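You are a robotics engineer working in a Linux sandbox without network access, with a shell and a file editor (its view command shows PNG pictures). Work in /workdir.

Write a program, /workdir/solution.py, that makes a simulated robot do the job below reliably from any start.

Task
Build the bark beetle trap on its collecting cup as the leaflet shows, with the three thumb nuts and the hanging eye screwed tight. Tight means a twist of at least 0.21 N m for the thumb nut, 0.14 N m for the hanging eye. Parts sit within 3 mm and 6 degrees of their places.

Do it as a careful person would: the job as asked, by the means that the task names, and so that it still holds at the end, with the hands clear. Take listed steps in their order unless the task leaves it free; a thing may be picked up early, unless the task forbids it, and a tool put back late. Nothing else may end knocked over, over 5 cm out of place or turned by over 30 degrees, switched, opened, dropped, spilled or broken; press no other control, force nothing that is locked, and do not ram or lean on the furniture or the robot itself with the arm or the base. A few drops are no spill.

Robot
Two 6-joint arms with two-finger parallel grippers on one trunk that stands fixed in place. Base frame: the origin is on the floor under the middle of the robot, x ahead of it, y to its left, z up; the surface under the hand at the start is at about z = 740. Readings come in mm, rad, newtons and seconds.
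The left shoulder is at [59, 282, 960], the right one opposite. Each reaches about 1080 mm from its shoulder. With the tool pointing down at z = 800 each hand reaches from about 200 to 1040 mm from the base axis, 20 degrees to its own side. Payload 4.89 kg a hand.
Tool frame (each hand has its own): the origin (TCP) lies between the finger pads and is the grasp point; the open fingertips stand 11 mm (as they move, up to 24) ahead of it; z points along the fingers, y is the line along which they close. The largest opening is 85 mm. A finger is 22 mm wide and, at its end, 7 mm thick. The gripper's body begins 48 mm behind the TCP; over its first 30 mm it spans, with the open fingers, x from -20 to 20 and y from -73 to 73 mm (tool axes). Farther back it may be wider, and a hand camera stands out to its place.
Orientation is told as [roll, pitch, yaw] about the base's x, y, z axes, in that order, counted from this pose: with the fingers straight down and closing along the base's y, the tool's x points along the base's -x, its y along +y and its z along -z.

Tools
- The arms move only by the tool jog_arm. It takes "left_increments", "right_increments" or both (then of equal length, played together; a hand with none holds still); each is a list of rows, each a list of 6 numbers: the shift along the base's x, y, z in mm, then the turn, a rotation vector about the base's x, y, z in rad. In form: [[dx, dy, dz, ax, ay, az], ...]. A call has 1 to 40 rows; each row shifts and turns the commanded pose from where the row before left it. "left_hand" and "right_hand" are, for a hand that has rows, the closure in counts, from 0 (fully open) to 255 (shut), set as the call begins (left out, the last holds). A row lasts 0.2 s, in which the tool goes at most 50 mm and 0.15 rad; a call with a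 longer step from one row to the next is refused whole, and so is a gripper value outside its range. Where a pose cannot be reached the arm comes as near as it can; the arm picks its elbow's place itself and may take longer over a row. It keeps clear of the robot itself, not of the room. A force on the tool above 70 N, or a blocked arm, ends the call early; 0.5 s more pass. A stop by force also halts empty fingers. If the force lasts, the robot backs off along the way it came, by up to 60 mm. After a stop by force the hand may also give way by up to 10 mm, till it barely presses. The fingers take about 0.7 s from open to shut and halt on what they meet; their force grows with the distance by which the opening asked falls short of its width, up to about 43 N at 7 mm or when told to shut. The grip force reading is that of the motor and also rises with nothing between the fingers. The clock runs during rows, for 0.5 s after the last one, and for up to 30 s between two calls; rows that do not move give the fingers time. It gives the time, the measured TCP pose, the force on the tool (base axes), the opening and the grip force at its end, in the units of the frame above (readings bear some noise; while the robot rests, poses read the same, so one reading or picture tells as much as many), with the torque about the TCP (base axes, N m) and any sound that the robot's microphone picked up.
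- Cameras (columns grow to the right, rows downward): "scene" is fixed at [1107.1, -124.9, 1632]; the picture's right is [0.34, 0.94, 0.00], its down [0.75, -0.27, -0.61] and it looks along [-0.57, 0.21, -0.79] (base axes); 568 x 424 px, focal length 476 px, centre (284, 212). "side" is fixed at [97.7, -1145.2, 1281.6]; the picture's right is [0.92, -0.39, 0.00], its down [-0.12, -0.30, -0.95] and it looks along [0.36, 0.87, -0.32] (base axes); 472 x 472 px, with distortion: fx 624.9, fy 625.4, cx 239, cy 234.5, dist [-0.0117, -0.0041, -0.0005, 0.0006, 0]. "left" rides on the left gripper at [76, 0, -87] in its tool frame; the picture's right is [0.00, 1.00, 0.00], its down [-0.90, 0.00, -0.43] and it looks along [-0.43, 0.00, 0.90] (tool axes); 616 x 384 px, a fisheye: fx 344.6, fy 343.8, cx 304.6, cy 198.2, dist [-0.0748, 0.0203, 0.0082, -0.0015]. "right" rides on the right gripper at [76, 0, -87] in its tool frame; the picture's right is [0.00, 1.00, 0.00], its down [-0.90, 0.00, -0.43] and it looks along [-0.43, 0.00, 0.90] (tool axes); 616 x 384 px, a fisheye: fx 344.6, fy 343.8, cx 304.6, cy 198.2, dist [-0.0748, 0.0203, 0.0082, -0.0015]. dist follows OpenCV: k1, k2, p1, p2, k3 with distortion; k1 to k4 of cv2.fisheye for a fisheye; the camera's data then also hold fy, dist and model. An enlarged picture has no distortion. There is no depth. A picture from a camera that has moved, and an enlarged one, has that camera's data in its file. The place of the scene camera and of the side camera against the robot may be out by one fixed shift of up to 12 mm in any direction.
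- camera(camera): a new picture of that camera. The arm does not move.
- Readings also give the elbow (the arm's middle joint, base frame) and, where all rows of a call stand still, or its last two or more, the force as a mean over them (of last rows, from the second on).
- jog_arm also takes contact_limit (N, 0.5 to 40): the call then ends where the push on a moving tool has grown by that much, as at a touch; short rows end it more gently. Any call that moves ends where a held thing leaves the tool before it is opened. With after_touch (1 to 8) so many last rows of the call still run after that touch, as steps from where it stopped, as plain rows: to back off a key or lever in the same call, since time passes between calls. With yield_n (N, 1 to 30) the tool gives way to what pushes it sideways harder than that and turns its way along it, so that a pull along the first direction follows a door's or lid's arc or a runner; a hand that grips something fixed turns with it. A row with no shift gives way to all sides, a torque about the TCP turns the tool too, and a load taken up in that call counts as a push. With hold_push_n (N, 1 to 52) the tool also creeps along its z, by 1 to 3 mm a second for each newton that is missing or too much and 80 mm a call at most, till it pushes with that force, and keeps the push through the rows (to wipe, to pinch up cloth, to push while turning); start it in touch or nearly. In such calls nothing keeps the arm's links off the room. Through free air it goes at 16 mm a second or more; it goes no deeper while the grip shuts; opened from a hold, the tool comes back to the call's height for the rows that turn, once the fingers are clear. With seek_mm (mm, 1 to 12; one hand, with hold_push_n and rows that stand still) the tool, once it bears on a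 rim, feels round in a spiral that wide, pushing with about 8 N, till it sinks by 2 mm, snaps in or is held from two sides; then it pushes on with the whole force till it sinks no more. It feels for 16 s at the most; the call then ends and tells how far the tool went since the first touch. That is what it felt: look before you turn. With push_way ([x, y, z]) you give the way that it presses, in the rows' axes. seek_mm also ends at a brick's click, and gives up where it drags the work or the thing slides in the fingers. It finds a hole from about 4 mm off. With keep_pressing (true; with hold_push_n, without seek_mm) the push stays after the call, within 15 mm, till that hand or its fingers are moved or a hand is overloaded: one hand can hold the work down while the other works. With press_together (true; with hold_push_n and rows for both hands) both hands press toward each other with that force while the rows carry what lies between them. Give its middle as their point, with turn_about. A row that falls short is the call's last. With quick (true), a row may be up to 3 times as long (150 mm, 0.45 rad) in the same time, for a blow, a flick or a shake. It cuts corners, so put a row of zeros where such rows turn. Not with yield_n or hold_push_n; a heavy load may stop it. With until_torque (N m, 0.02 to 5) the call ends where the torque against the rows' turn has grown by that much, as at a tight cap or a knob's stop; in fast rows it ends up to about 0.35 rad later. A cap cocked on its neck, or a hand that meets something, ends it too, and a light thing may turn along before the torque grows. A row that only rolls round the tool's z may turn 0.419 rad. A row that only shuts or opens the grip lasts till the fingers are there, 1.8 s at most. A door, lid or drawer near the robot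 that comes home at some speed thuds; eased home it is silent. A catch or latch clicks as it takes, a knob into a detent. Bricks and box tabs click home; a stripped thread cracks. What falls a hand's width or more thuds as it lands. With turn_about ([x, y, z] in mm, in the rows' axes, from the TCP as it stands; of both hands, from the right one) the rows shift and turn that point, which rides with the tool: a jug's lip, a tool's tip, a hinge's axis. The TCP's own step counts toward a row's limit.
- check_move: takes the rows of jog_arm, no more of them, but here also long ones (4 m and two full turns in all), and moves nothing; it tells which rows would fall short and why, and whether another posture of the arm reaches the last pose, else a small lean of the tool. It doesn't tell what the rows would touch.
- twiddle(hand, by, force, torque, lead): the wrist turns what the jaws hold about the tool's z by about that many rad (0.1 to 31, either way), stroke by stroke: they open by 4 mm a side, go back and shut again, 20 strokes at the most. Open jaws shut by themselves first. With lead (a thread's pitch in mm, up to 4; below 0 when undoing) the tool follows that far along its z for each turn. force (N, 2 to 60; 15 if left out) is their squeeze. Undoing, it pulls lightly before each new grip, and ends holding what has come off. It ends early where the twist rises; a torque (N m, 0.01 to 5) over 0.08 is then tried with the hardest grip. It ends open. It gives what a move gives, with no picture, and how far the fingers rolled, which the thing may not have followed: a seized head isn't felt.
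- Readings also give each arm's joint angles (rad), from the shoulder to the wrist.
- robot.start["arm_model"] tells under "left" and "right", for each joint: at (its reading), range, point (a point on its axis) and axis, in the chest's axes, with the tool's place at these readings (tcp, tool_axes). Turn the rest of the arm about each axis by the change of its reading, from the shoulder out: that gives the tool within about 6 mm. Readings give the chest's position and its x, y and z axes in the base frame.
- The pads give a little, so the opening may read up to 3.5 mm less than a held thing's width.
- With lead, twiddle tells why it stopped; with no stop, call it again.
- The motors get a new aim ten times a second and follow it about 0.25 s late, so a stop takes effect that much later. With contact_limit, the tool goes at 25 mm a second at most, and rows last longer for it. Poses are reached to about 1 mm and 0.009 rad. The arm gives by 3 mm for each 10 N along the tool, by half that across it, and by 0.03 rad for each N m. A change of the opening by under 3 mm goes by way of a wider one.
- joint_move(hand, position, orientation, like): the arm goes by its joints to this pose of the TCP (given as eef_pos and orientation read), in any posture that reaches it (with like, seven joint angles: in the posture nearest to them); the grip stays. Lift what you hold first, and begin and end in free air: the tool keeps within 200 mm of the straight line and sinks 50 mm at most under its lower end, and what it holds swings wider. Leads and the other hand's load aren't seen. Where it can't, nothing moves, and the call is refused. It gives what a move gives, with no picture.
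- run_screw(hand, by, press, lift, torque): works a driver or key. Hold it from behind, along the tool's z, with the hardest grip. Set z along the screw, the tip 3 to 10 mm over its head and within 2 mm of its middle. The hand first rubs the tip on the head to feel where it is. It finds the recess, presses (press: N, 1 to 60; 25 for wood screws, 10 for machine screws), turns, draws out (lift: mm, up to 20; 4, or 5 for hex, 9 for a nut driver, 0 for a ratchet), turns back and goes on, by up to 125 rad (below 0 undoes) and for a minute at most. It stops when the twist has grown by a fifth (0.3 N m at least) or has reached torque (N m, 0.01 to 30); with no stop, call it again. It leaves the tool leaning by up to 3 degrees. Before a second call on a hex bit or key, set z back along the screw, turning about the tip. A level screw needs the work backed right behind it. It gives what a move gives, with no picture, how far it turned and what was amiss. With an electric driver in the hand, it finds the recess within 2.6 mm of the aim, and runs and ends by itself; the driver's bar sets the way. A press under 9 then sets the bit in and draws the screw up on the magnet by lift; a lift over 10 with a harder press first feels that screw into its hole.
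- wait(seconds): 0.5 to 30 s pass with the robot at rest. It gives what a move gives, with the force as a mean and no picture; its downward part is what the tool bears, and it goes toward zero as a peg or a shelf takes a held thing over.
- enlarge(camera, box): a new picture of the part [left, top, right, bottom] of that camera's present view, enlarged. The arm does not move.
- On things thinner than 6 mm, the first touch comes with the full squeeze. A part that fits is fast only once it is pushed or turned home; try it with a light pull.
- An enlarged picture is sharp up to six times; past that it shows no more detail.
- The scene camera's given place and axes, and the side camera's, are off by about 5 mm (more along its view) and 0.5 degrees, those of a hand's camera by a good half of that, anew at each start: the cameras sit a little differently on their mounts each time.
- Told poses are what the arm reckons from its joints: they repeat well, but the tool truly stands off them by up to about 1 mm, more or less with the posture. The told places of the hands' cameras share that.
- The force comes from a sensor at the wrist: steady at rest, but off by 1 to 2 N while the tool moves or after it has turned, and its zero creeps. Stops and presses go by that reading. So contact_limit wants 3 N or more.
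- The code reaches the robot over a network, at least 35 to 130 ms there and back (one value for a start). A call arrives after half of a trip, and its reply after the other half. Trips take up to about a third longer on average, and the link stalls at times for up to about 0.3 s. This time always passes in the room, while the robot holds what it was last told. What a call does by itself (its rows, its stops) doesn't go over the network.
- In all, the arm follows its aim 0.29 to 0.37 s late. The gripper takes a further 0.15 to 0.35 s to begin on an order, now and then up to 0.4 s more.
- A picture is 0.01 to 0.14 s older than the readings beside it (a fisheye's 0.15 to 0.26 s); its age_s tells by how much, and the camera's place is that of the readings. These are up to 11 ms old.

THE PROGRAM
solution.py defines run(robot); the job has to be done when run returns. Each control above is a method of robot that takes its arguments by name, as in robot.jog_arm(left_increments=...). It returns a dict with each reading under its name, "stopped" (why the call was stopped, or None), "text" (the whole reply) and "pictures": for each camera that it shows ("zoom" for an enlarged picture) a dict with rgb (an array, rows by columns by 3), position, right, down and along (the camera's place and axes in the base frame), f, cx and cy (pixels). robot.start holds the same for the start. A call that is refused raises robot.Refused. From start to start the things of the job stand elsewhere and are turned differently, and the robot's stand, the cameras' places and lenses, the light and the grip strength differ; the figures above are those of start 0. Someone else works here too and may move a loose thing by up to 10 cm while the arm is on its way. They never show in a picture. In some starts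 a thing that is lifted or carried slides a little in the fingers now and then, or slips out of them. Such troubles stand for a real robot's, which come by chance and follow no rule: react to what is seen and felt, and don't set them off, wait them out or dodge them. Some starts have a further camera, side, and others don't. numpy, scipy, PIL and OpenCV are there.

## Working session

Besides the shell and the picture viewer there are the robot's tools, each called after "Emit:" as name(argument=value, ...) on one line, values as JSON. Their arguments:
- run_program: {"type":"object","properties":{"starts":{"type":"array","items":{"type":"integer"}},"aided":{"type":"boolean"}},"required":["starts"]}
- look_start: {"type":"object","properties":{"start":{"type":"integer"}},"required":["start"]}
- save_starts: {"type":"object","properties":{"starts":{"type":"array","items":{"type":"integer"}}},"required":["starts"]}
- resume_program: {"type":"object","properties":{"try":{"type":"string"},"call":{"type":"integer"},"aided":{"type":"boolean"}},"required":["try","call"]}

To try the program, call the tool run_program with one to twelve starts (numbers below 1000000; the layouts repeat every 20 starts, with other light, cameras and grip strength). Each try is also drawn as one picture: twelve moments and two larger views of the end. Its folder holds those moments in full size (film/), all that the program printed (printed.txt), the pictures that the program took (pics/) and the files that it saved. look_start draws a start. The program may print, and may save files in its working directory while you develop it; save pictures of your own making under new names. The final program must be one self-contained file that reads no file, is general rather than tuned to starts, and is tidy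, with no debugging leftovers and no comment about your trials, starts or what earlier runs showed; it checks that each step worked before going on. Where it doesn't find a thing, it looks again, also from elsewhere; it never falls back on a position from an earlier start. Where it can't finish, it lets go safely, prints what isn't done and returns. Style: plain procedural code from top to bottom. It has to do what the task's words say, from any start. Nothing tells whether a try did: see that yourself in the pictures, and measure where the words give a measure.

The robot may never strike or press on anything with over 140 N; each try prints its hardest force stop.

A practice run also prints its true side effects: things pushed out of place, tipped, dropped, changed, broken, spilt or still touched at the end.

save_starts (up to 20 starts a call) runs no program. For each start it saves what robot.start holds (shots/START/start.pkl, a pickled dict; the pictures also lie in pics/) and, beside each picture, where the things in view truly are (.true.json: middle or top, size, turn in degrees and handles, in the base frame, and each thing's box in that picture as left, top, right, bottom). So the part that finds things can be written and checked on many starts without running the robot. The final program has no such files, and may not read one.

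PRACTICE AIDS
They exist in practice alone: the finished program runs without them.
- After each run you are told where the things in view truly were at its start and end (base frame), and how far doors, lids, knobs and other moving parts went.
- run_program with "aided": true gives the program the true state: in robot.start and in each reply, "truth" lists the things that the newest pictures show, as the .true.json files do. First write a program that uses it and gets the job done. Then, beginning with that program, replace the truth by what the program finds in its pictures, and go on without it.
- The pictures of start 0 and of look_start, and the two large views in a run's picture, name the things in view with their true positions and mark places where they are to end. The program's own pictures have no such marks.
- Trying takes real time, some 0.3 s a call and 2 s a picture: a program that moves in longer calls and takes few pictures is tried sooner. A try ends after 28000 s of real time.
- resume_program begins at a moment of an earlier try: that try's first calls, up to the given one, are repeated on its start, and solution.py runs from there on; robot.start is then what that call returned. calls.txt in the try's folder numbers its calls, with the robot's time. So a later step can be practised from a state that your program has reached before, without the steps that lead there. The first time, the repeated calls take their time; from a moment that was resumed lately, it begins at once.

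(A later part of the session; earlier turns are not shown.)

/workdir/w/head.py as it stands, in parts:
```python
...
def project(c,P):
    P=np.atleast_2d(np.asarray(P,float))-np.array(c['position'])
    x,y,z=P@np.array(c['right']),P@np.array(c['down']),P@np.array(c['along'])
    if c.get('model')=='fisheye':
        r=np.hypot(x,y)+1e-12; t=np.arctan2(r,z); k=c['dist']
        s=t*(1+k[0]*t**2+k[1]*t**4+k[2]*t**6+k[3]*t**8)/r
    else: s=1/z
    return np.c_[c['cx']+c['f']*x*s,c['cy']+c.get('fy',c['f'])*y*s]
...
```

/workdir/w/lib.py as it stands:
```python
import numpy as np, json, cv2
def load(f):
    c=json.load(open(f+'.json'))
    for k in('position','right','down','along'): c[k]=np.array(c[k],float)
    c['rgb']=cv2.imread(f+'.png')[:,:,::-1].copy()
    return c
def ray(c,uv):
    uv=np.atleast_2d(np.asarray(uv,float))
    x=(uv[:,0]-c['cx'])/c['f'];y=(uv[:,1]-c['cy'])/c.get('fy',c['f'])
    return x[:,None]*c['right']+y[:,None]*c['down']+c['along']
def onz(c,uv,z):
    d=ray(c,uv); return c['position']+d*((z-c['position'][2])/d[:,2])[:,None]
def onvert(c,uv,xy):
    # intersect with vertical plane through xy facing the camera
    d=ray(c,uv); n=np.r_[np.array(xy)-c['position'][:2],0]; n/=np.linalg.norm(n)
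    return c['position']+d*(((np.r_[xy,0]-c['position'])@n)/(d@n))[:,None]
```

View /workdir/w/a.png

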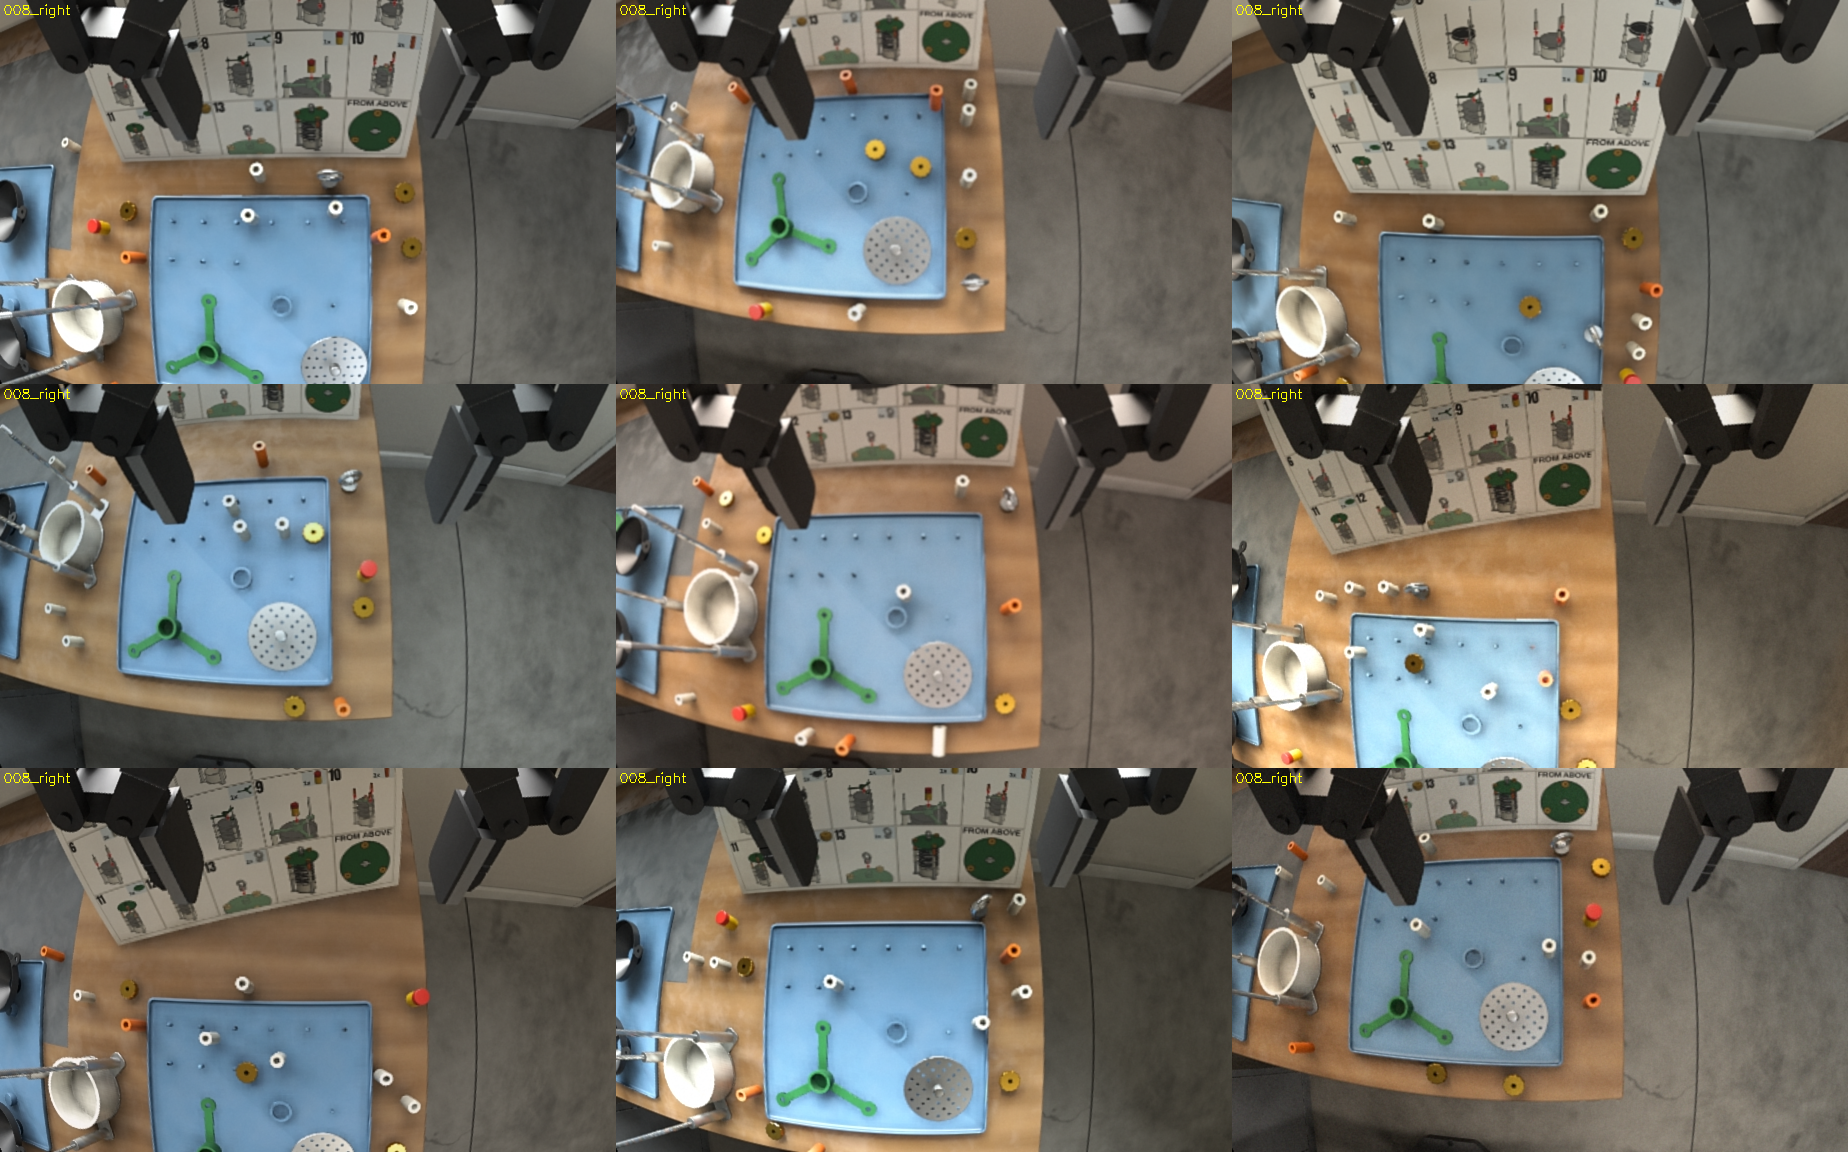

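```bash
cd /workdir && cat > w/t.py <<'E'
import sys,glob; sys.path.insert(0,'w')
from lib import *
from head import project
X0,Y0,NX,NY=280,-540,780,1220
def ortho(pics,z):
    gx,gy=np.meshgrid(np.arange(0,NX,10)+X0+4.5,np.arange(0,NY,10)+Y0+4.5,indexing='ij')
    P=np.c_[gx.ravel(),gy.ravel(),np.full(gx.size,z)]
    I=[];W=[]
    for c in pics:
        uv=cv2.resize(project(c,P).reshape(*gx.shape,2).astype(np.float32),(NY,NX))
        m=np.ones(c['rgb'].shape[:2],np.float32); m[240:,:200]=0;m[240:,410:]=0
        d=P-c['position']; cs=cv2.resize((-d[:,2]/np.linalg.norm(d,axis=1)).reshape(gx.shape).astype(np.float32),(NY,NX))
        I.append(cv2.remap(c['rgb'],uv,None,cv2.INTER_LINEAR)); W.append(cv2.remap(m,uv,None,cv2.INTER_NEAREST)*cs**12)
    I=np.array(I,np.float32);W=np.array(W)
    return (I*W[...,None]).sum(0)/(W.sum(0)[...,None]+1e-9)
out=[]
for s in (3,6):
    pics=[load(f[:-4]) for f in sorted(glob.glob(f'runs/007_start{s}/pics/*t.png')) if '000_' not in f]
    out.append(np.hstack([ortho(pics,z)[:560,:900][::-1,::-1,::-1] for z in(758,785)]))
cv2.imwrite('w/a.png',np.vstack(out))
E
python3 w/t.py
```

```text
[ WARN:0@3.866] global loadsave.cpp:1063 imwrite_ Unsupported depth image for selected encoder is fallbacked to CV_8U.
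```

View /workdir/w/a.png

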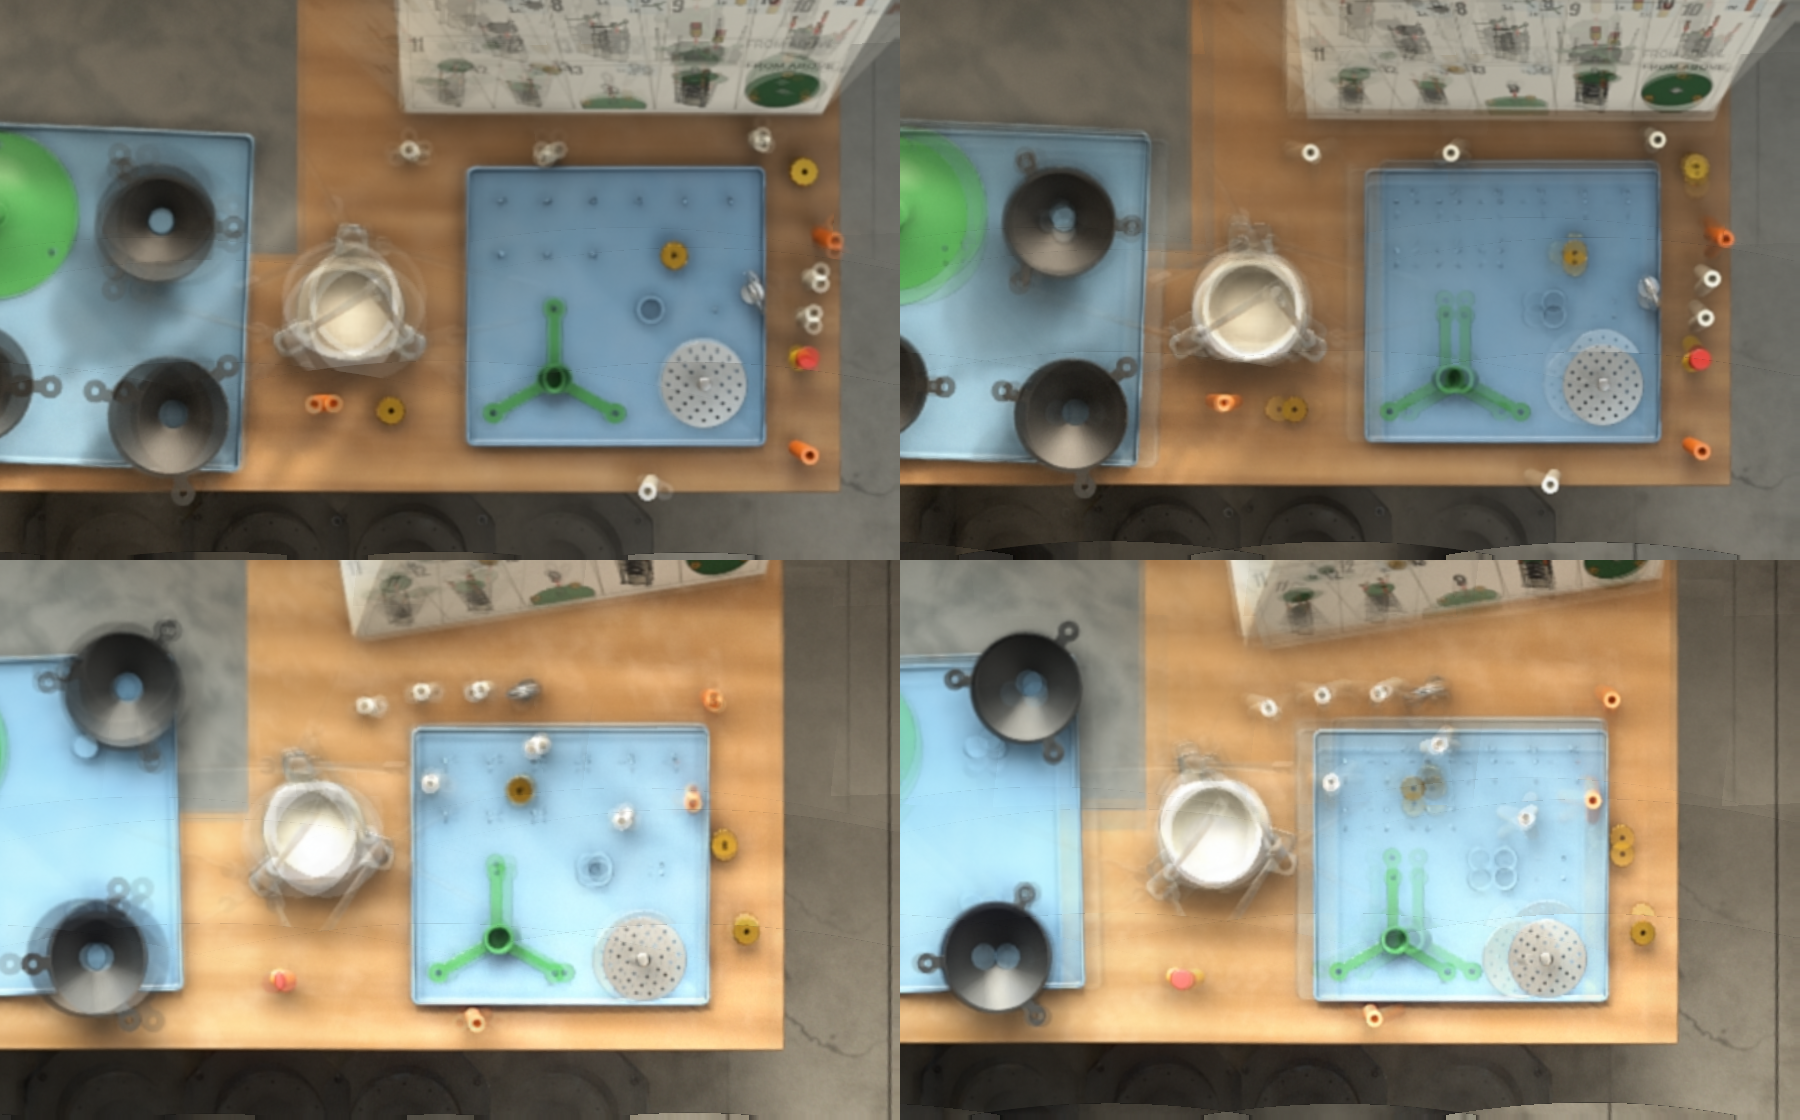

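```bash
mkdir -p /workdir/src && cd /workdir/src && cat > a_base.py <<'E'
"""Builds the bark beetle trap on its collecting cup, in the order of the leaflet.

Lengths are in mm and angles in rad. A pose is a 4 x 4 matrix. A part's own frame has its origin
in the middle of its underside and its z along its axis.
"""
from types import SimpleNamespace

import cv2
import numpy as np
from scipy.optimize import least_squares
from scipy.spatial.transform import Rotation

HANDS = ("left", "right")
SIDE = {"left": 1.0, "right": -1.0}
TABLE = 740.0
TRAY_FLOOR = 4.0
THIRD = 2 * np.pi / 3
ROD_CIRCLE = 70.0
ROD_XY = [(ROD_CIRCLE * np.cos(i * THIRD), ROD_CIRCLE * np.sin(i * THIRD)) for i in range(3)]
ROD_TOP = 257.0
SLEEVE_TOP = 90.0
LUG_BOTTOM = 48.0
PLATE = 4.0
STUD_TOP = 41.0
BOSS_TOP = 32.0
HEIGHT = {"cup": 60.0, "sieve": 24.0, "funnel": 56.0, "short": 40.0, "long": 50.0, "holder": 22.0,
          "vial": 40.0, "roof": STUD_TOP, "nut": 16.0, "eye": 46.0}
RADIUS = {"cup": 84.0, "sieve": 44.0, "funnel": 81.0, "short": 8.0, "long": 8.0, "holder": 81.0,
          "vial": 10.0, "roof": 84.0, "nut": 14.0, "eye": 17.5}

job = SimpleNamespace()


class Unfinished(Exception):
    """A step that cannot be completed."""


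# ---------------------------------------------------------------- geometry

def pose(position=(0, 0, 0), turn=(0, 0, 0)):
    result = np.eye(4)
    result[:3, :3] = Rotation.from_rotvec(turn).as_matrix()
    result[:3, 3] = position
    return result


def yawed(angle):
    return pose(turn=(0, 0, angle))


def up(height):
    return pose((0, 0, height))


def apply(frame, points):
    return np.asarray(points, float) @ frame[:3, :3].T + frame[:3, 3]


def inverse(frame):
    return np.linalg.inv(frame)


def unit(vectors):
    return vectors / (np.linalg.norm(vectors, axis=-1, keepdims=True) + 1e-12)


def step_between(first, second):
    """The shift and the turn, in base axes, that lead from one pose to another."""
    turn = Rotation.from_matrix(second[:3, :3] @ first[:3, :3].T).as_rotvec()
    return np.r_[second[:3, 3] - first[:3, 3], turn]


def stepped(frame, step):
    result = pose(turn=step[3:]) @ frame
    result[:3, 3] = frame[:3, 3] + step[:3]
    return result


def apart(first, second):
    return float(np.linalg.norm(first[:2, 3] - second[:2, 3]))


def lean_of(frame):
    return float(np.arccos(np.clip(frame[2, 2], -1, 1)))


E
cat > b_shapes.py <<'E'
# ---------------------------------------------------------------- the shapes of the parts

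def shape(drums=(), rings=(), bars=(), solids=(), hoop=None):
    """Drums (x, y, r, bottom, top) show and hide edges, solids only hide them; rings (x, y, r, z)
    and bars (two points) are edges; a hoop (z, radius, tube radius) is an upright torus."""
    return SimpleNamespace(drums=list(drums), rings=list(rings), bars=list(bars),
                           solids=list(drums) + list(solids), hoop=hoop)


def spokes(inner, outer, half_width, z):
    return [apply(yawed(i * THIRD), [(inner, y, z), (outer, y, z)])
            for i in range(3) for y in (-half_width, half_width)]


def rods_shape(bare_from, places=ROD_XY, top=ROD_TOP):
    return shape(drums=[(x, y, 3.0, bare_from, top - 1.5) for x, y in places])


SHAPES = {
    "cup": shape(drums=[(x, y, 7.0, 4.0, SLEEVE_TOP) for x, y in ROD_XY] + rods_shape(SLEEVE_TOP).drums,
                 rings=[(0, 0, 51.7, 60.0), (0, 0, 46.3, 60.0)], solids=[(0, 0, 51.0, 0, 60.0)]),
    "sieve": shape(drums=[(0, 0, 7.0, 4.0, 22.0)], rings=[(0, 0, 44.0, 3.0)]),
    "funnel": shape(rings=[(0, 0, 54.2, 56.0), (0, 0, 52.3, 56.0)]
                    + [(x, y, r, 52.0) for x, y in ROD_XY for r in (3.5, 10.5)],
                    solids=[(0, 0, 54.2, 42.0, 56.0)]),
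    "holder": shape(drums=[(0, 0, 14.6, 0, 22.0)], bars=spokes(18, 60, 6.0, PLATE),
                    rings=[(0, 0, 11.8, 22.0)] + [(x, y, r, PLATE) for x, y in ROD_XY for r in (3.7, 10.5)]),
    "roof": shape(drums=[(0, 0, 12.8, 16.0, BOSS_TOP)],
                  rings=[(0, 0, 83.8, 3.0)] + [(x, y, 3.8, PLATE) for x, y in ROD_XY]),
    "short": shape(drums=[(0, 0, 8.0, 0, 40.0)], rings=[(0, 0, 4.4, 0), (0, 0, 4.4, 40.0)]),
    "long": shape(drums=[(0, 0, 8.0, 0, 50.0)], rings=[(0, 0, 4.4, 0), (0, 0, 4.4, 50.0)]),
    "vial": shape(drums=[(0, 0, 10.0, 0, 39.5)]),
    "nut": shape(drums=[(0, 0, 13.4, 4.0, 15.0)], rings=[(0, 0, 3.1, 16.0)]),
    "eye": shape(drums=[(0, 0, 11.0, 0, 12.0)], hoop=(29.0, 13.0, 4.5)),
}


def hidden_by(form, points, eye):
    """Which points the form's solids hide from the eye; all in the form's frame."""
    hidden = np.zeros(len(points), bool)
    rays = eye - points + 1e-9
    for x, y, radius, bottom, top in form.solids:
        start = points[:, :2] - (x, y)
        a = (rays[:, :2] ** 2).sum(1)
        b = (start * rays[:, :2]).sum(1)
        root = np.sqrt(np.maximum(b * b - a * ((start ** 2).sum(1) - (radius - 0.05) ** 2), 0))
        caps = np.sort((np.array([[bottom + 0.05], [top - 0.05]]) - points[:, 2]) / rays[:, 2], axis=0)
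        enters = np.maximum(np.maximum((-b - root) / a, caps[0]), 0)
        hidden |= enters < np.minimum(np.minimum((-b + root) / a, caps[1]), 1)
    if form.hoop:
        offsets = hoop_line(form.hoop, 24)[0][None] - points[:, None]
        along = np.maximum((offsets * unit(rays)[:, None]).sum(2), 0)
        gaps = np.linalg.norm(offsets - along[..., None] * unit(rays)[:, None], axis=2)
        hidden |= gaps.min(1) < form.hoop[2] - 0.2
    return hidden


def hoop_line(hoop, count):
    angles = np.linspace(0, 2 * np.pi, count, endpoint=False)
    cos, sin = np.cos(angles), np.sin(angles)
    return np.c_[hoop[1] * cos, 0 * cos, hoop[0] + hoop[1] * sin], np.c_[-sin, 0 * cos, cos]


def outline(form, eye, spacing):
    """Points on the edges that the eye sees, with their directions; all in the form's frame."""
    points, directions = [], []
    rings, bars = list(form.rings), list(form.bars)
    for x, y, radius, bottom, top in form.drums:
        rings += [(x, y, radius, bottom), (x, y, radius, top)]
        distance = np.hypot(eye[0] - x, eye[1] - y)
        if distance > 1.5 * radius:
            for sign in (-1, 1):
                angle = np.arctan2(eye[1] - y, eye[0] - x) + sign * np.arccos(radius / distance)
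                foot = (x + radius * np.cos(angle), y + radius * np.sin(angle))
                bars.append(np.array([(*foot, bottom), (*foot, top)]))
    for x, y, radius, z in rings:
        angles = np.linspace(0, 2 * np.pi, max(14, int(2 * np.pi * radius / spacing)), endpoint=False)
        cos, sin = np.cos(angles), np.sin(angles)
        points.append(np.c_[x + radius * cos, y + radius * sin, z + 0 * cos])
        directions.append(np.c_[-sin, cos, 0 * cos])
    for start, end in bars:
        count = int(np.linalg.norm(np.cross(end - start, unit(eye - end))) / spacing) + 1
        points.append(start + np.outer((np.arange(count) + 0.5) / count, end - start))
        directions.append(np.tile(unit(end - start), (count, 1)))
    if form.hoop:
        middles, tangents = hoop_line(form.hoop, int(2 * np.pi * form.hoop[1] / spacing))
        for sign in (-1, 1):
            points.append(middles + sign * form.hoop[2] * unit(np.cross(tangents, eye - middles)))
            directions.append(tangents)
    points, directions = np.vstack(points), np.vstack(directions)
    seen = ~hidden_by(form, points, eye)
    return points[seen], directions[seen]


E
cat > c_vision.py <<'E'
# ---------------------------------------------------------------- measuring in pictures

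def fingertip(opening):
    """How far the fingertips stand ahead of the TCP."""
    return np.sqrt(57.0 ** 2 - (opening / 2 - 5.0) ** 2) - 32.0


def make_view(picture, hand, tool, opening):
    told = np.eye(4)
    told[:3] = np.column_stack([picture[key] for key in ("right", "down", "along", "position")])
    return SimpleNamespace(lens=picture, rgb=picture["rgb"], hand=hand, told=told, tool=tool,
                           opening=opening, fields={})


def camera_of(view):
    return view.told @ job.mount_error[view.hand]


def pixels(lens, points):
    """Where points, given in the camera's frame, fall in its picture."""
    x, y, z = np.atleast_2d(points).T
    if lens.get("model") == "fisheye":
        radius = np.hypot(x, y) + 1e-9
        angle = np.arctan2(radius, z)
        scale = angle * np.polyval([*lens["dist"][::-1], 1.0], np.minimum(angle, 1.3) ** 2) / radius
    else:
        scale = 1 / np.maximum(z, 1.0)
    return np.c_[lens["cx"] + lens["f"] * x * scale, lens["cy"] + lens.get("fy", lens["f"]) * y * scale] - 0.5


def project(view, points):
    return pixels(view.lens, apply(inverse(camera_of(view)), points))


def in_sight(view, points):
    """Which points lie inside the picture and are not behind a finger."""
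    spots = project(view, points)
    seen = np.all((spots > 3) & (spots < np.array(view.rgb.shape[1::-1]) - 4), axis=1)
    to_tool = inverse(view.tool)
    start = apply(to_tool, points)
    rays = apply(to_tool, camera_of(view)[:3, 3]) - start + 1e-9
    half, tip = view.opening / 2, fingertip(view.opening)
    for sign in (-1, 1):
        for box in ([(-12, sign * (half + 0.3), tip - 38), (12, sign * (half + 13), tip + 1)],
                    [(-20, sign * half, -90), (20, sign * (half + 40), tip - 38)]):
            cuts = np.sort((np.array(box)[:, None] - start) / rays, axis=0)
            seen &= np.maximum(cuts[0].max(1), 0) > cuts[1].min(1)
    return seen


def edges_in_view(view, form, frame, spacing, screens=()):
    """The visible edge points (in the form's frame), their pixels and their normals in the picture."""
    eye = camera_of(view)[:3, 3]
    points, directions = outline(form, apply(inverse(frame), eye), spacing)
    placed = apply(frame, points)
    seen = in_sight(view, placed)
    for other, other_frame in screens:
        seen &= ~hidden_by(other, apply(inverse(other_frame), placed), apply(inverse(other_frame), eye))
    spots = project(view, placed)
    along = unit(project(view, apply(frame, points + 0.1 * directions)) - spots)
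    return points[seen], spots[seen], np.c_[-along[:, 1], along[:, 0]][seen]


def pixels_per_mm(view, point):
    camera = camera_of(view)
    spots = project(view, [point, point + camera[:3, 0], point + camera[:3, 1]])
    return float(np.linalg.norm(spots[1:] - spots[0], axis=1).mean())


def gradients(rgb, blur):
    smooth = cv2.GaussianBlur(rgb.astype(np.float32), (0, 0), blur)
    return cv2.Sobel(smooth, cv2.CV_32F, 1, 0) / 8, cv2.Sobel(smooth, cv2.CV_32F, 0, 1) / 8


def direction_field(rgb, floor=7.0):
    """The edge normal at each pixel as cosine and sine of twice its angle; short where the edge is faint."""
    gx, gy = gradients(rgb, 0.7)
    xx, yy, xy = (gx * gx).sum(2), (gy * gy).sum(2), (gx * gy).sum(2)
    return np.dstack([xx - yy, 2 * xy]) / (xx + yy + floor ** 2)[..., None]


def edge_response(field, offsets, normals):
    """At each pixel, how well the field agrees with edges at these offsets from it."""
    size = int(np.abs(offsets).max()) + 2
    kernel = np.zeros((2 * size + 1, 2 * size + 1, 2), np.float32)
    cols, rows = (np.rint(offsets).astype(int) + size).T
    doubled = np.c_[normals[:, 0] ** 2 - normals[:, 1] ** 2, 2 * normals[:, 0] * normals[:, 1]]
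    np.add.at(kernel, (rows, cols), doubled / len(offsets))
    return sum(cv2.filter2D(field[..., i], -1, kernel[..., i], borderType=cv2.BORDER_CONSTANT) for i in (0, 1))


def search(view, form, guesses, reach, grain=0.6, screens=()):
    """Slides each guessed pose level by up to reach; gives the best score and its pose."""
    best = (0.0, guesses[0])
    for guess in guesses:
        points, spots, normals = edges_in_view(view, form, guess, 2.0, screens)
        if len(points) < 10:
            continue
        middle = apply(guess, points.mean(0))
        scale = pixels_per_mm(view, middle)
        shrink = max(1, int(round(scale * grain)))
        if shrink not in view.fields:
            small = cv2.resize(view.rgb, None, fx=1 / shrink, fy=1 / shrink, interpolation=cv2.INTER_AREA)
            view.fields[shrink] = direction_field(small)
        spots = (spots + 0.5) / shrink - 0.5
        anchor = np.rint(spots.mean(0)).astype(int)
        margin = int(np.abs(spots - anchor).max() + 1.3 * reach * scale / shrink) + 3
        low = np.maximum(anchor - margin, 0)
        window = view.fields[shrink][low[1]:anchor[1] + margin, low[0]:anchor[0] + margin]
        response = edge_response(window, spots - anchor, normals)
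        rows, cols = np.indices(response.shape)
        slopes = (project(view, middle + np.eye(3)[:2]) - project(view, middle)) / shrink
        shifts = (np.dstack([cols, rows]) + low - anchor) @ np.linalg.inv(slopes)
        response[np.linalg.norm(shifts, axis=2) > reach] = -1
        peak = np.unravel_index(response.argmax(), response.shape)
        if response[peak] > best[0]:
            best = (float(response[peak]), pose((*shifts[peak], 0)) @ guess)
    return best


def match_edges(view, form, frame, span, screens=()):
    """For each edge point of the form, the nearest clear edge of the picture within span mm of it."""
    points, spots, normals = edges_in_view(view, form, frame, 0.7, screens)
    if len(points) == 0:
        return SimpleNamespace(view=view, points=points, spots=spots, normals=normals, scale=1.0, expected=1)
    scale = pixels_per_mm(view, apply(frame, points.mean(0)))
    if "gradients" not in view.fields:
        view.fields["gradients"] = gradients(view.rgb, 1.0)
    width = max(2.5, span * scale)
    offsets = np.arange(-np.ceil(width) - 0.5, np.ceil(width) + 0.6, 0.5)
    samples = (spots[:, None] + offsets[:, None] * normals[:, None]).astype(np.float32)
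    gx, gy = (cv2.remap(g, samples, None, cv2.INTER_CUBIC) for g in view.fields["gradients"])
    nx, ny = normals[:, 0, None, None], normals[:, 1, None, None]
    across = np.linalg.norm(gx * nx + gy * ny, axis=2)
    along = np.linalg.norm(gy * nx - gx * ny, axis=2)
    before, here, after = across[:, :-2], across[:, 1:-1], across[:, 2:]
    is_edge = (here >= before) & (here > after) & (here > 2.0) & (here > 1.5 * along[:, 1:-1])
    merit = is_edge * here / (here + 8.0) * np.exp(-(offsets[1:-1] / width) ** 2)
    pick = (np.arange(len(points)), merit.argmax(1))
    fine = 0.25 * (before - after)[pick] / np.minimum((before + after - 2 * here)[pick], -1e-6)
    spots = spots + (offsets[1:-1][pick[1]] + fine)[:, None] * normals
    found = merit[pick] > 0
    return SimpleNamespace(view=view, points=points[found], spots=spots[found], normals=normals[found],
                           scale=scale, expected=len(points))


def misfit(match, frame):
    """The distances in mm between the form's edges and those matched to them."""
    return ((project(match.view, apply(frame, match.points)) - match.spots) * match.normals).sum(1) / match.scale


def softened(errors, tolerance):
    """Errors in units of the tolerance, with those far beyond it counting little."""
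    return errors / np.sqrt(tolerance ** 2 + 0.25 * errors ** 2)


def fit(views, form, frame, freedom, screens=(), spans=(1.6, 0.8, 0.4)):
    """Fits the form to the pictures' edges. Freedom is how far it may shift along and turn about the base's
    axes. Gives the pose and the share of the edges that are where the form has them."""
    start, freedom, values = frame, np.array(freedom, float), np.zeros(6)
    for span in spans:
        matches = [match_edges(view, form, frame, span, screens) for view in views]

        def errors(values):
            trial = stepped(start, values * freedom)
            return np.concatenate([0.5 * softened(misfit(m, trial), span / 4) for m in matches] + [values])

        values = least_squares(errors, values, method="lm", diff_step=None, max_nfev=100).x
        frame = stepped(start, values * freedom)
    agreeing = sum((np.abs(misfit(m, frame)) < max(0.35, 1 / m.scale)).sum() for m in matches)
    return frame, agreeing / max(30, sum(m.expected for m in matches))


E
cat > d_survey.py <<'E'
# ---------------------------------------------------------------- finding the parts on the table

MAP_CORNER = np.array([250.0, -580.0])
MAP_CELL = 1.25
MAP_SIZE = (680, 1024)
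COUNT = {"cup": 1, "roof": 1, "funnel": 3, "sieve": 1, "holder": 1, "short": 6, "long": 3, "vial": 1,
         "nut": 3, "eye": 1}
LARGE = ("cup", "roof", "funnel", "sieve", "holder")
ROLLING = ("short", "long", "vial")
TURNS = {"cup": THIRD, "roof": THIRD, "funnel": THIRD, "holder": THIRD, "eye": np.pi}
EDGE_LEVEL = {"cup": 60, "roof": 7, "funnel": 58, "sieve": 7, "holder": 7, "short": 42, "long": 52,
              "vial": 42, "nut": 18, "eye": 31}


def map_points(cells, z):
    cells = np.asarray(cells, float).reshape(-1, 2)
    return np.c_[MAP_CORNER + MAP_CELL * cells, np.full(len(cells), z)]


def map_cell(xy):
    cell = np.rint((np.asarray(xy) - MAP_CORNER) / MAP_CELL).astype(int)
    return tuple(np.clip(cell, 0, np.array(MAP_SIZE) - 1))


def top_view(views, z):
    """The views merged on the level z, steep ones counting most: its colours and its edge directions."""
    coarse = (MAP_SIZE[0] // 8, MAP_SIZE[1] // 8)
    points = map_points(np.indices(coarse).transpose(1, 2, 0) * 8 + 3.5, z)
    colour, field, total = 0.0, 0.0, 1e-6
    for view in views:
        spots = cv2.resize(project(view, points).reshape(*coarse, 2).astype(np.float32), MAP_SIZE[::-1])
        steep = in_sight(view, points) * unit(camera_of(view)[:3, 3] - points)[:, 2] ** 8
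        steep = cv2.erode(steep.reshape(coarse).astype(np.float32), np.ones((3, 3)))
        weight = cv2.resize(steep, MAP_SIZE[::-1])[..., None]
        flat = cv2.remap(view.rgb, spots, None, cv2.INTER_CUBIC, borderMode=cv2.BORDER_REPLICATE)
        colour, field, total = colour + weight * flat, field + weight * direction_field(flat), total + weight
    return colour / total, field / total


def resting_poses(kind, lying, xy, floor, angle_step):
    """The poses that a part can have, standing or lying with its middle over xy."""
    if lying:
        rest = up(RADIUS[kind]) @ pose(turn=(0, np.pi / 2, 0)) @ up(-HEIGHT[kind] / 2)
        angles = np.arange(0, np.pi, angle_step)
    else:
        rest, angles = np.eye(4), np.arange(0, TURNS.get(kind, angle_step), angle_step)
    return [pose((*xy, floor), (0, 0, angle)) @ rest for angle in angles]


def likely_spots(field, kind, lying, level, count):
    """Where the top view's edges look most like the part's edges at that level."""
    response = np.zeros(MAP_SIZE, np.float32)
    angle_step = 0.04 if kind == "holder" else np.pi if kind in LARGE else np.pi / 16
    for frame in resting_poses(kind, lying, (0, 0), 0, angle_step):
        points, directions = outline(SHAPES[kind], apply(inverse(frame), (0, 0, 2000)), 1.0)
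        points, directions = apply(frame, points), directions @ frame[:3, :3].T
        keep = (np.abs(points[:, 2] - level) < (25 if kind == "eye" else 5.5)) & (np.abs(directions[:, 2]) < 0.9)
        normals = unit(np.c_[directions[keep, 0], -directions[keep, 1]])
        response = np.maximum(response, edge_response(field, points[keep, 1::-1] / MAP_CELL, normals))
    peaks = np.argwhere((response == cv2.dilate(response, np.ones((15, 15)))) & (response > 0.12))
    peaks = peaks[np.argsort(-response[tuple(peaks.T)])]
    return map_points(peaks[:count], 0)[:, :2]


def colour_of(view, form, frame):
    """The middle colour inside the form's outline."""
    mask = np.zeros(view.rgb.shape[:2], np.uint8)
    spots = edges_in_view(view, form, frame, 2.0)[1]
    if len(spots) < 3:
        return np.ones(3)
    cv2.fillConvexPoly(mask, cv2.convexHull(np.rint(spots).astype(np.int32)), 1)
    inner = cv2.erode(mask, np.ones((3, 3)))
    return np.median(view.rgb[(inner if inner.any() else mask) > 0], axis=0) + 1.0


def judge(views, kind, lying, xy):
    """Scores a part at a spot by its whole outline in the steepest views."""
    middle = np.array([[*xy, TABLE + HEIGHT[kind] / 2]])
    around = middle + min(RADIUS[kind] + 10, 45) * np.array([(1, 0, 0), (-1, 0, 0), (0, 1, 0), (0, -1, 0)])
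    views = sorted((view for view in views if in_sight(view, around).all()),
                   key=lambda view: np.linalg.norm(camera_of(view)[:2, 3] - xy))[:4]
    guesses = resting_poses(kind, lying, xy, floor_at(xy), 0.03 if kind in LARGE else np.pi / 20)
    found = []
    for view in views:
        found.append(search(view, SHAPES[kind], guesses, 2.5 if found else 6.0))
        guesses = [found[0][1]]
    if not found:
        return None
    colours = [colour_of(view, SHAPES[kind], frame) for view, (_, frame) in zip(views, found)]
    weights = [unit(camera_of(view)[:3, 3] - middle[0])[2] ** 3 for view in views]
    return SimpleNamespace(kind=kind, frame=found[0][1], lying=lying,
                           score=np.average([score for score, _ in found], weights=weights),
                           colour=np.median([c / c.max() for c in colours], axis=0))


def floor_at(xy):
    return TABLE + TRAY_FLOOR * job.trays[map_cell(xy)]


def find_trays(colour):
    blue = (colour[..., 2] > 1.18 * colour[..., 0]) & (colour[..., 2] > 0.97 * colour[..., 1]) & (colour[..., 2] > 70)
    blue = cv2.morphologyEx(blue.astype(np.uint8), cv2.MORPH_OPEN, np.ones((5, 5)))
    trays = np.zeros(MAP_SIZE, np.uint8)
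    for contour in cv2.findContours(blue, cv2.RETR_EXTERNAL, cv2.CHAIN_APPROX_SIMPLE)[0]:
        if cv2.contourArea(contour) * MAP_CELL ** 2 > 15000:
            cv2.fillConvexPoly(trays, np.int32(cv2.boxPoints(cv2.minAreaRect(contour))), 1)
    return trays


E
cd .. && cat > w/off.py <<'E'
import sys,glob,json,time; sys.path.insert(0,'/workdir/w')
from lib import load
exec(''.join(open(f).read() for f in sorted(glob.glob('/workdir/src/[a-y]_*.py'))))
np.set_printoptions(precision=2,suppress=True,linewidth=200)
job.mount_error={h:np.eye(4) for h in HANDS}
MOUNT=np.eye(4); MOUNT[:3]=np.array([[0,1,0],[-.9025,0,-.4306],[-.4306,0,.9025],[76.9,0,-86.8]]).T
def lview(f,hand=None,opening=85):
    p=load(f); hand=hand or f.split('_')[-1]
    v=make_view(p,hand,np.eye(4),opening); v.tool=v.told@inverse(MOUNT); return v
ALLT=json.load(open('/workdir/w/allt.json'))
E
cat > w/t.py <<'E'
exec(open('/workdir/w/off.py').read())
import pickle
R=[]
for s in map(int,sys.argv[1:]):
    t0=time.time()
    views=[lview(f[:-4]) for f in sorted(glob.glob(f'runs/007_start{s}/pics/*t.png')) if '000_' not in f]
    tv={z:top_view(views,TABLE+z) for z in set(EDGE_LEVEL.values())}
    job.trays=find_trays(tv[7][0]); t1=time.time()
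    big=[]
    for kind,lying in [(k,False) for k in COUNT]+[(k,True) for k in ROLLING]:
        lv=7 if lying else EDGE_LEVEL[kind]
        sp=likely_spots(tv[lv][1],kind,lying,lv,COUNT[kind]+(2 if kind in LARGE else 25))
        C=[]
        for i,xy in enumerate(sp):
            if kind not in LARGE and any(np.linalg.norm(b.frame[:2,3]-xy)<{'holder':20,'funnel':55,'cup':60}.get(b.kind,RADIUS[b.kind]) for b in big): continue
            c=judge(views,kind,lying,xy)
            if c: c.rank=i; c.s=s; C.append(c)
        C.sort(key=lambda c:-c.score)
        if kind in LARGE: big+=C[:COUNT[kind]]
        R+=C
        o=''
        for c in C[:(1 if lying else COUNT[kind])+2]:
            m=apply(c.frame,(0,0,HEIGHT[kind]/2))
            t=min(ALLT[str(s)],key=lambda t:np.linalg.norm(t['centre'][:2]-m[:2])); d=np.linalg.norm(t['centre'][:2]-m[:2])
            c.truth=t['name'] if d<(22 if kind in LARGE else 8) else ''
            o+=f" {c.score:.2f}#{c.rank}"+('*' if kind in c.truth else f"({m[0]:.0f},{m[1]:.0f} {c.truth[:5]})")
        print(s,kind,'L' if lying else '',o)
    print(t1-t0,time.time()-t1)
pickle.dump(R,open(f'w/cand{sys.argv[1]}.pkl','wb'))
E
python3 w/t.py 5 6
```

```text
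5 cup   0.50#0* 0.19#1(607,226 trap ) 0.17#2(622,398 trap )
5 roof   0.71#0(790,369 ) 0.24#1(780,189 trap ) 0.23#2(729,-324 )
5 funnel   0.70#0* 0.68#1* 0.67#2* 0.44#3(676,-35 colle) 0.37#4(929,618 )
5 sieve   0.68#0* 0.42#1(952,-415 ) 0.28#2(691,-30 colle)
5 holder   0.68#0(608,-192 ) 0.19#2(907,-451 ) 0.17#1(548,-294 )
5 short   0.79#1* 0.73#0* 0.72#3* 0.68#2(686,-435 long ) 0.60#6(507,-226 long ) 0.56#5* 0.50#9* 0.42#10(889,43 long )
5 long   0.76#0* 0.72#3* 0.66#2(706,-302 short) 0.60#1(850,-375 ) 0.60#5*
5 vial   0.70#0(854,-376 short) 0.67#1(705,-301 short) 0.65#8(510,-170 short)
5 nut   0.70#0(561,-429 ) 0.58#4(789,-91 ) 0.51#6(862,-5 ) 0.44#7(833,-444 ) 0.44#9(675,-291 )
5 eye   0.37#21(389,680 ) 0.37#10(390,641 ) 0.35#5(392,636 )
5 short L  0.77#0* 0.44#11(1029,606 ) 0.42#14(530,-375 )
5 long L  0.68#1(514,-345 short) 0.43#13(530,-380 ) 0.38#9(505,155 )
5 vial L  0.62#3(510,-345 ) 0.32#20(965,563 ) 0.31#0(365,584 )
12.463967561721802 35.12843656539917
6 cup   0.56#0* 0.26#1(443,262 trap ) 0.25#2(712,232 trap )
6 roof   0.79#0(649,441 ) 0.23#2(468,260 ) 0.20#1(464,448 )
6 funnel   0.82#0* 0.80#1* 0.78#2* 0.50#3(569,45 colle) 0.33#4(671,655 )
6 sieve   0.65#0* 0.32#2(574,50 colle) 0.26#1(855,-369 )
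6 holder   0.73#0* 0.23#1(415,382 ) 0.16#2(402,-52 )
6 short   0.80#0(700,-352 long ) 0.77#2* 0.74#1(600,-333 long ) 0.72#4* 0.69#5* 0.67#7* 0.67#9* 0.55#6(380,-115 long )
6 long   0.75#8* 0.72#6* 0.65#4* 0.50#26(619,-71 short) 0.48#3(416,486 )
6 vial   0.63#17(708,-119 short) 0.61#1(600,-333 long ) 0.61#9(618,-71 short)
6 nut   0.80#0(610,-159 ) 0.62#2(469,-386 ) 0.59#4(556,-365 ) 0.41#13(531,-238 ) 0.38#20(829,-281 )
6 eye   0.51#13(399,417 ) 0.50#7(401,363 ) 0.47#11(400,399 )
6 short L  0.40#0(270,522 ) 0.37#2(805,-189 ) 0.36#5(421,512 )
6 long L  0.41#0(267,529 ) 0.36#4(805,-195 ) 0.35#27(435,-94 )
6 vial L  0.38#19(408,-79 ) 0.37#6(266,529 ) 0.35#9(362,-166 )
11.466473579406738 33.79692077636719
```

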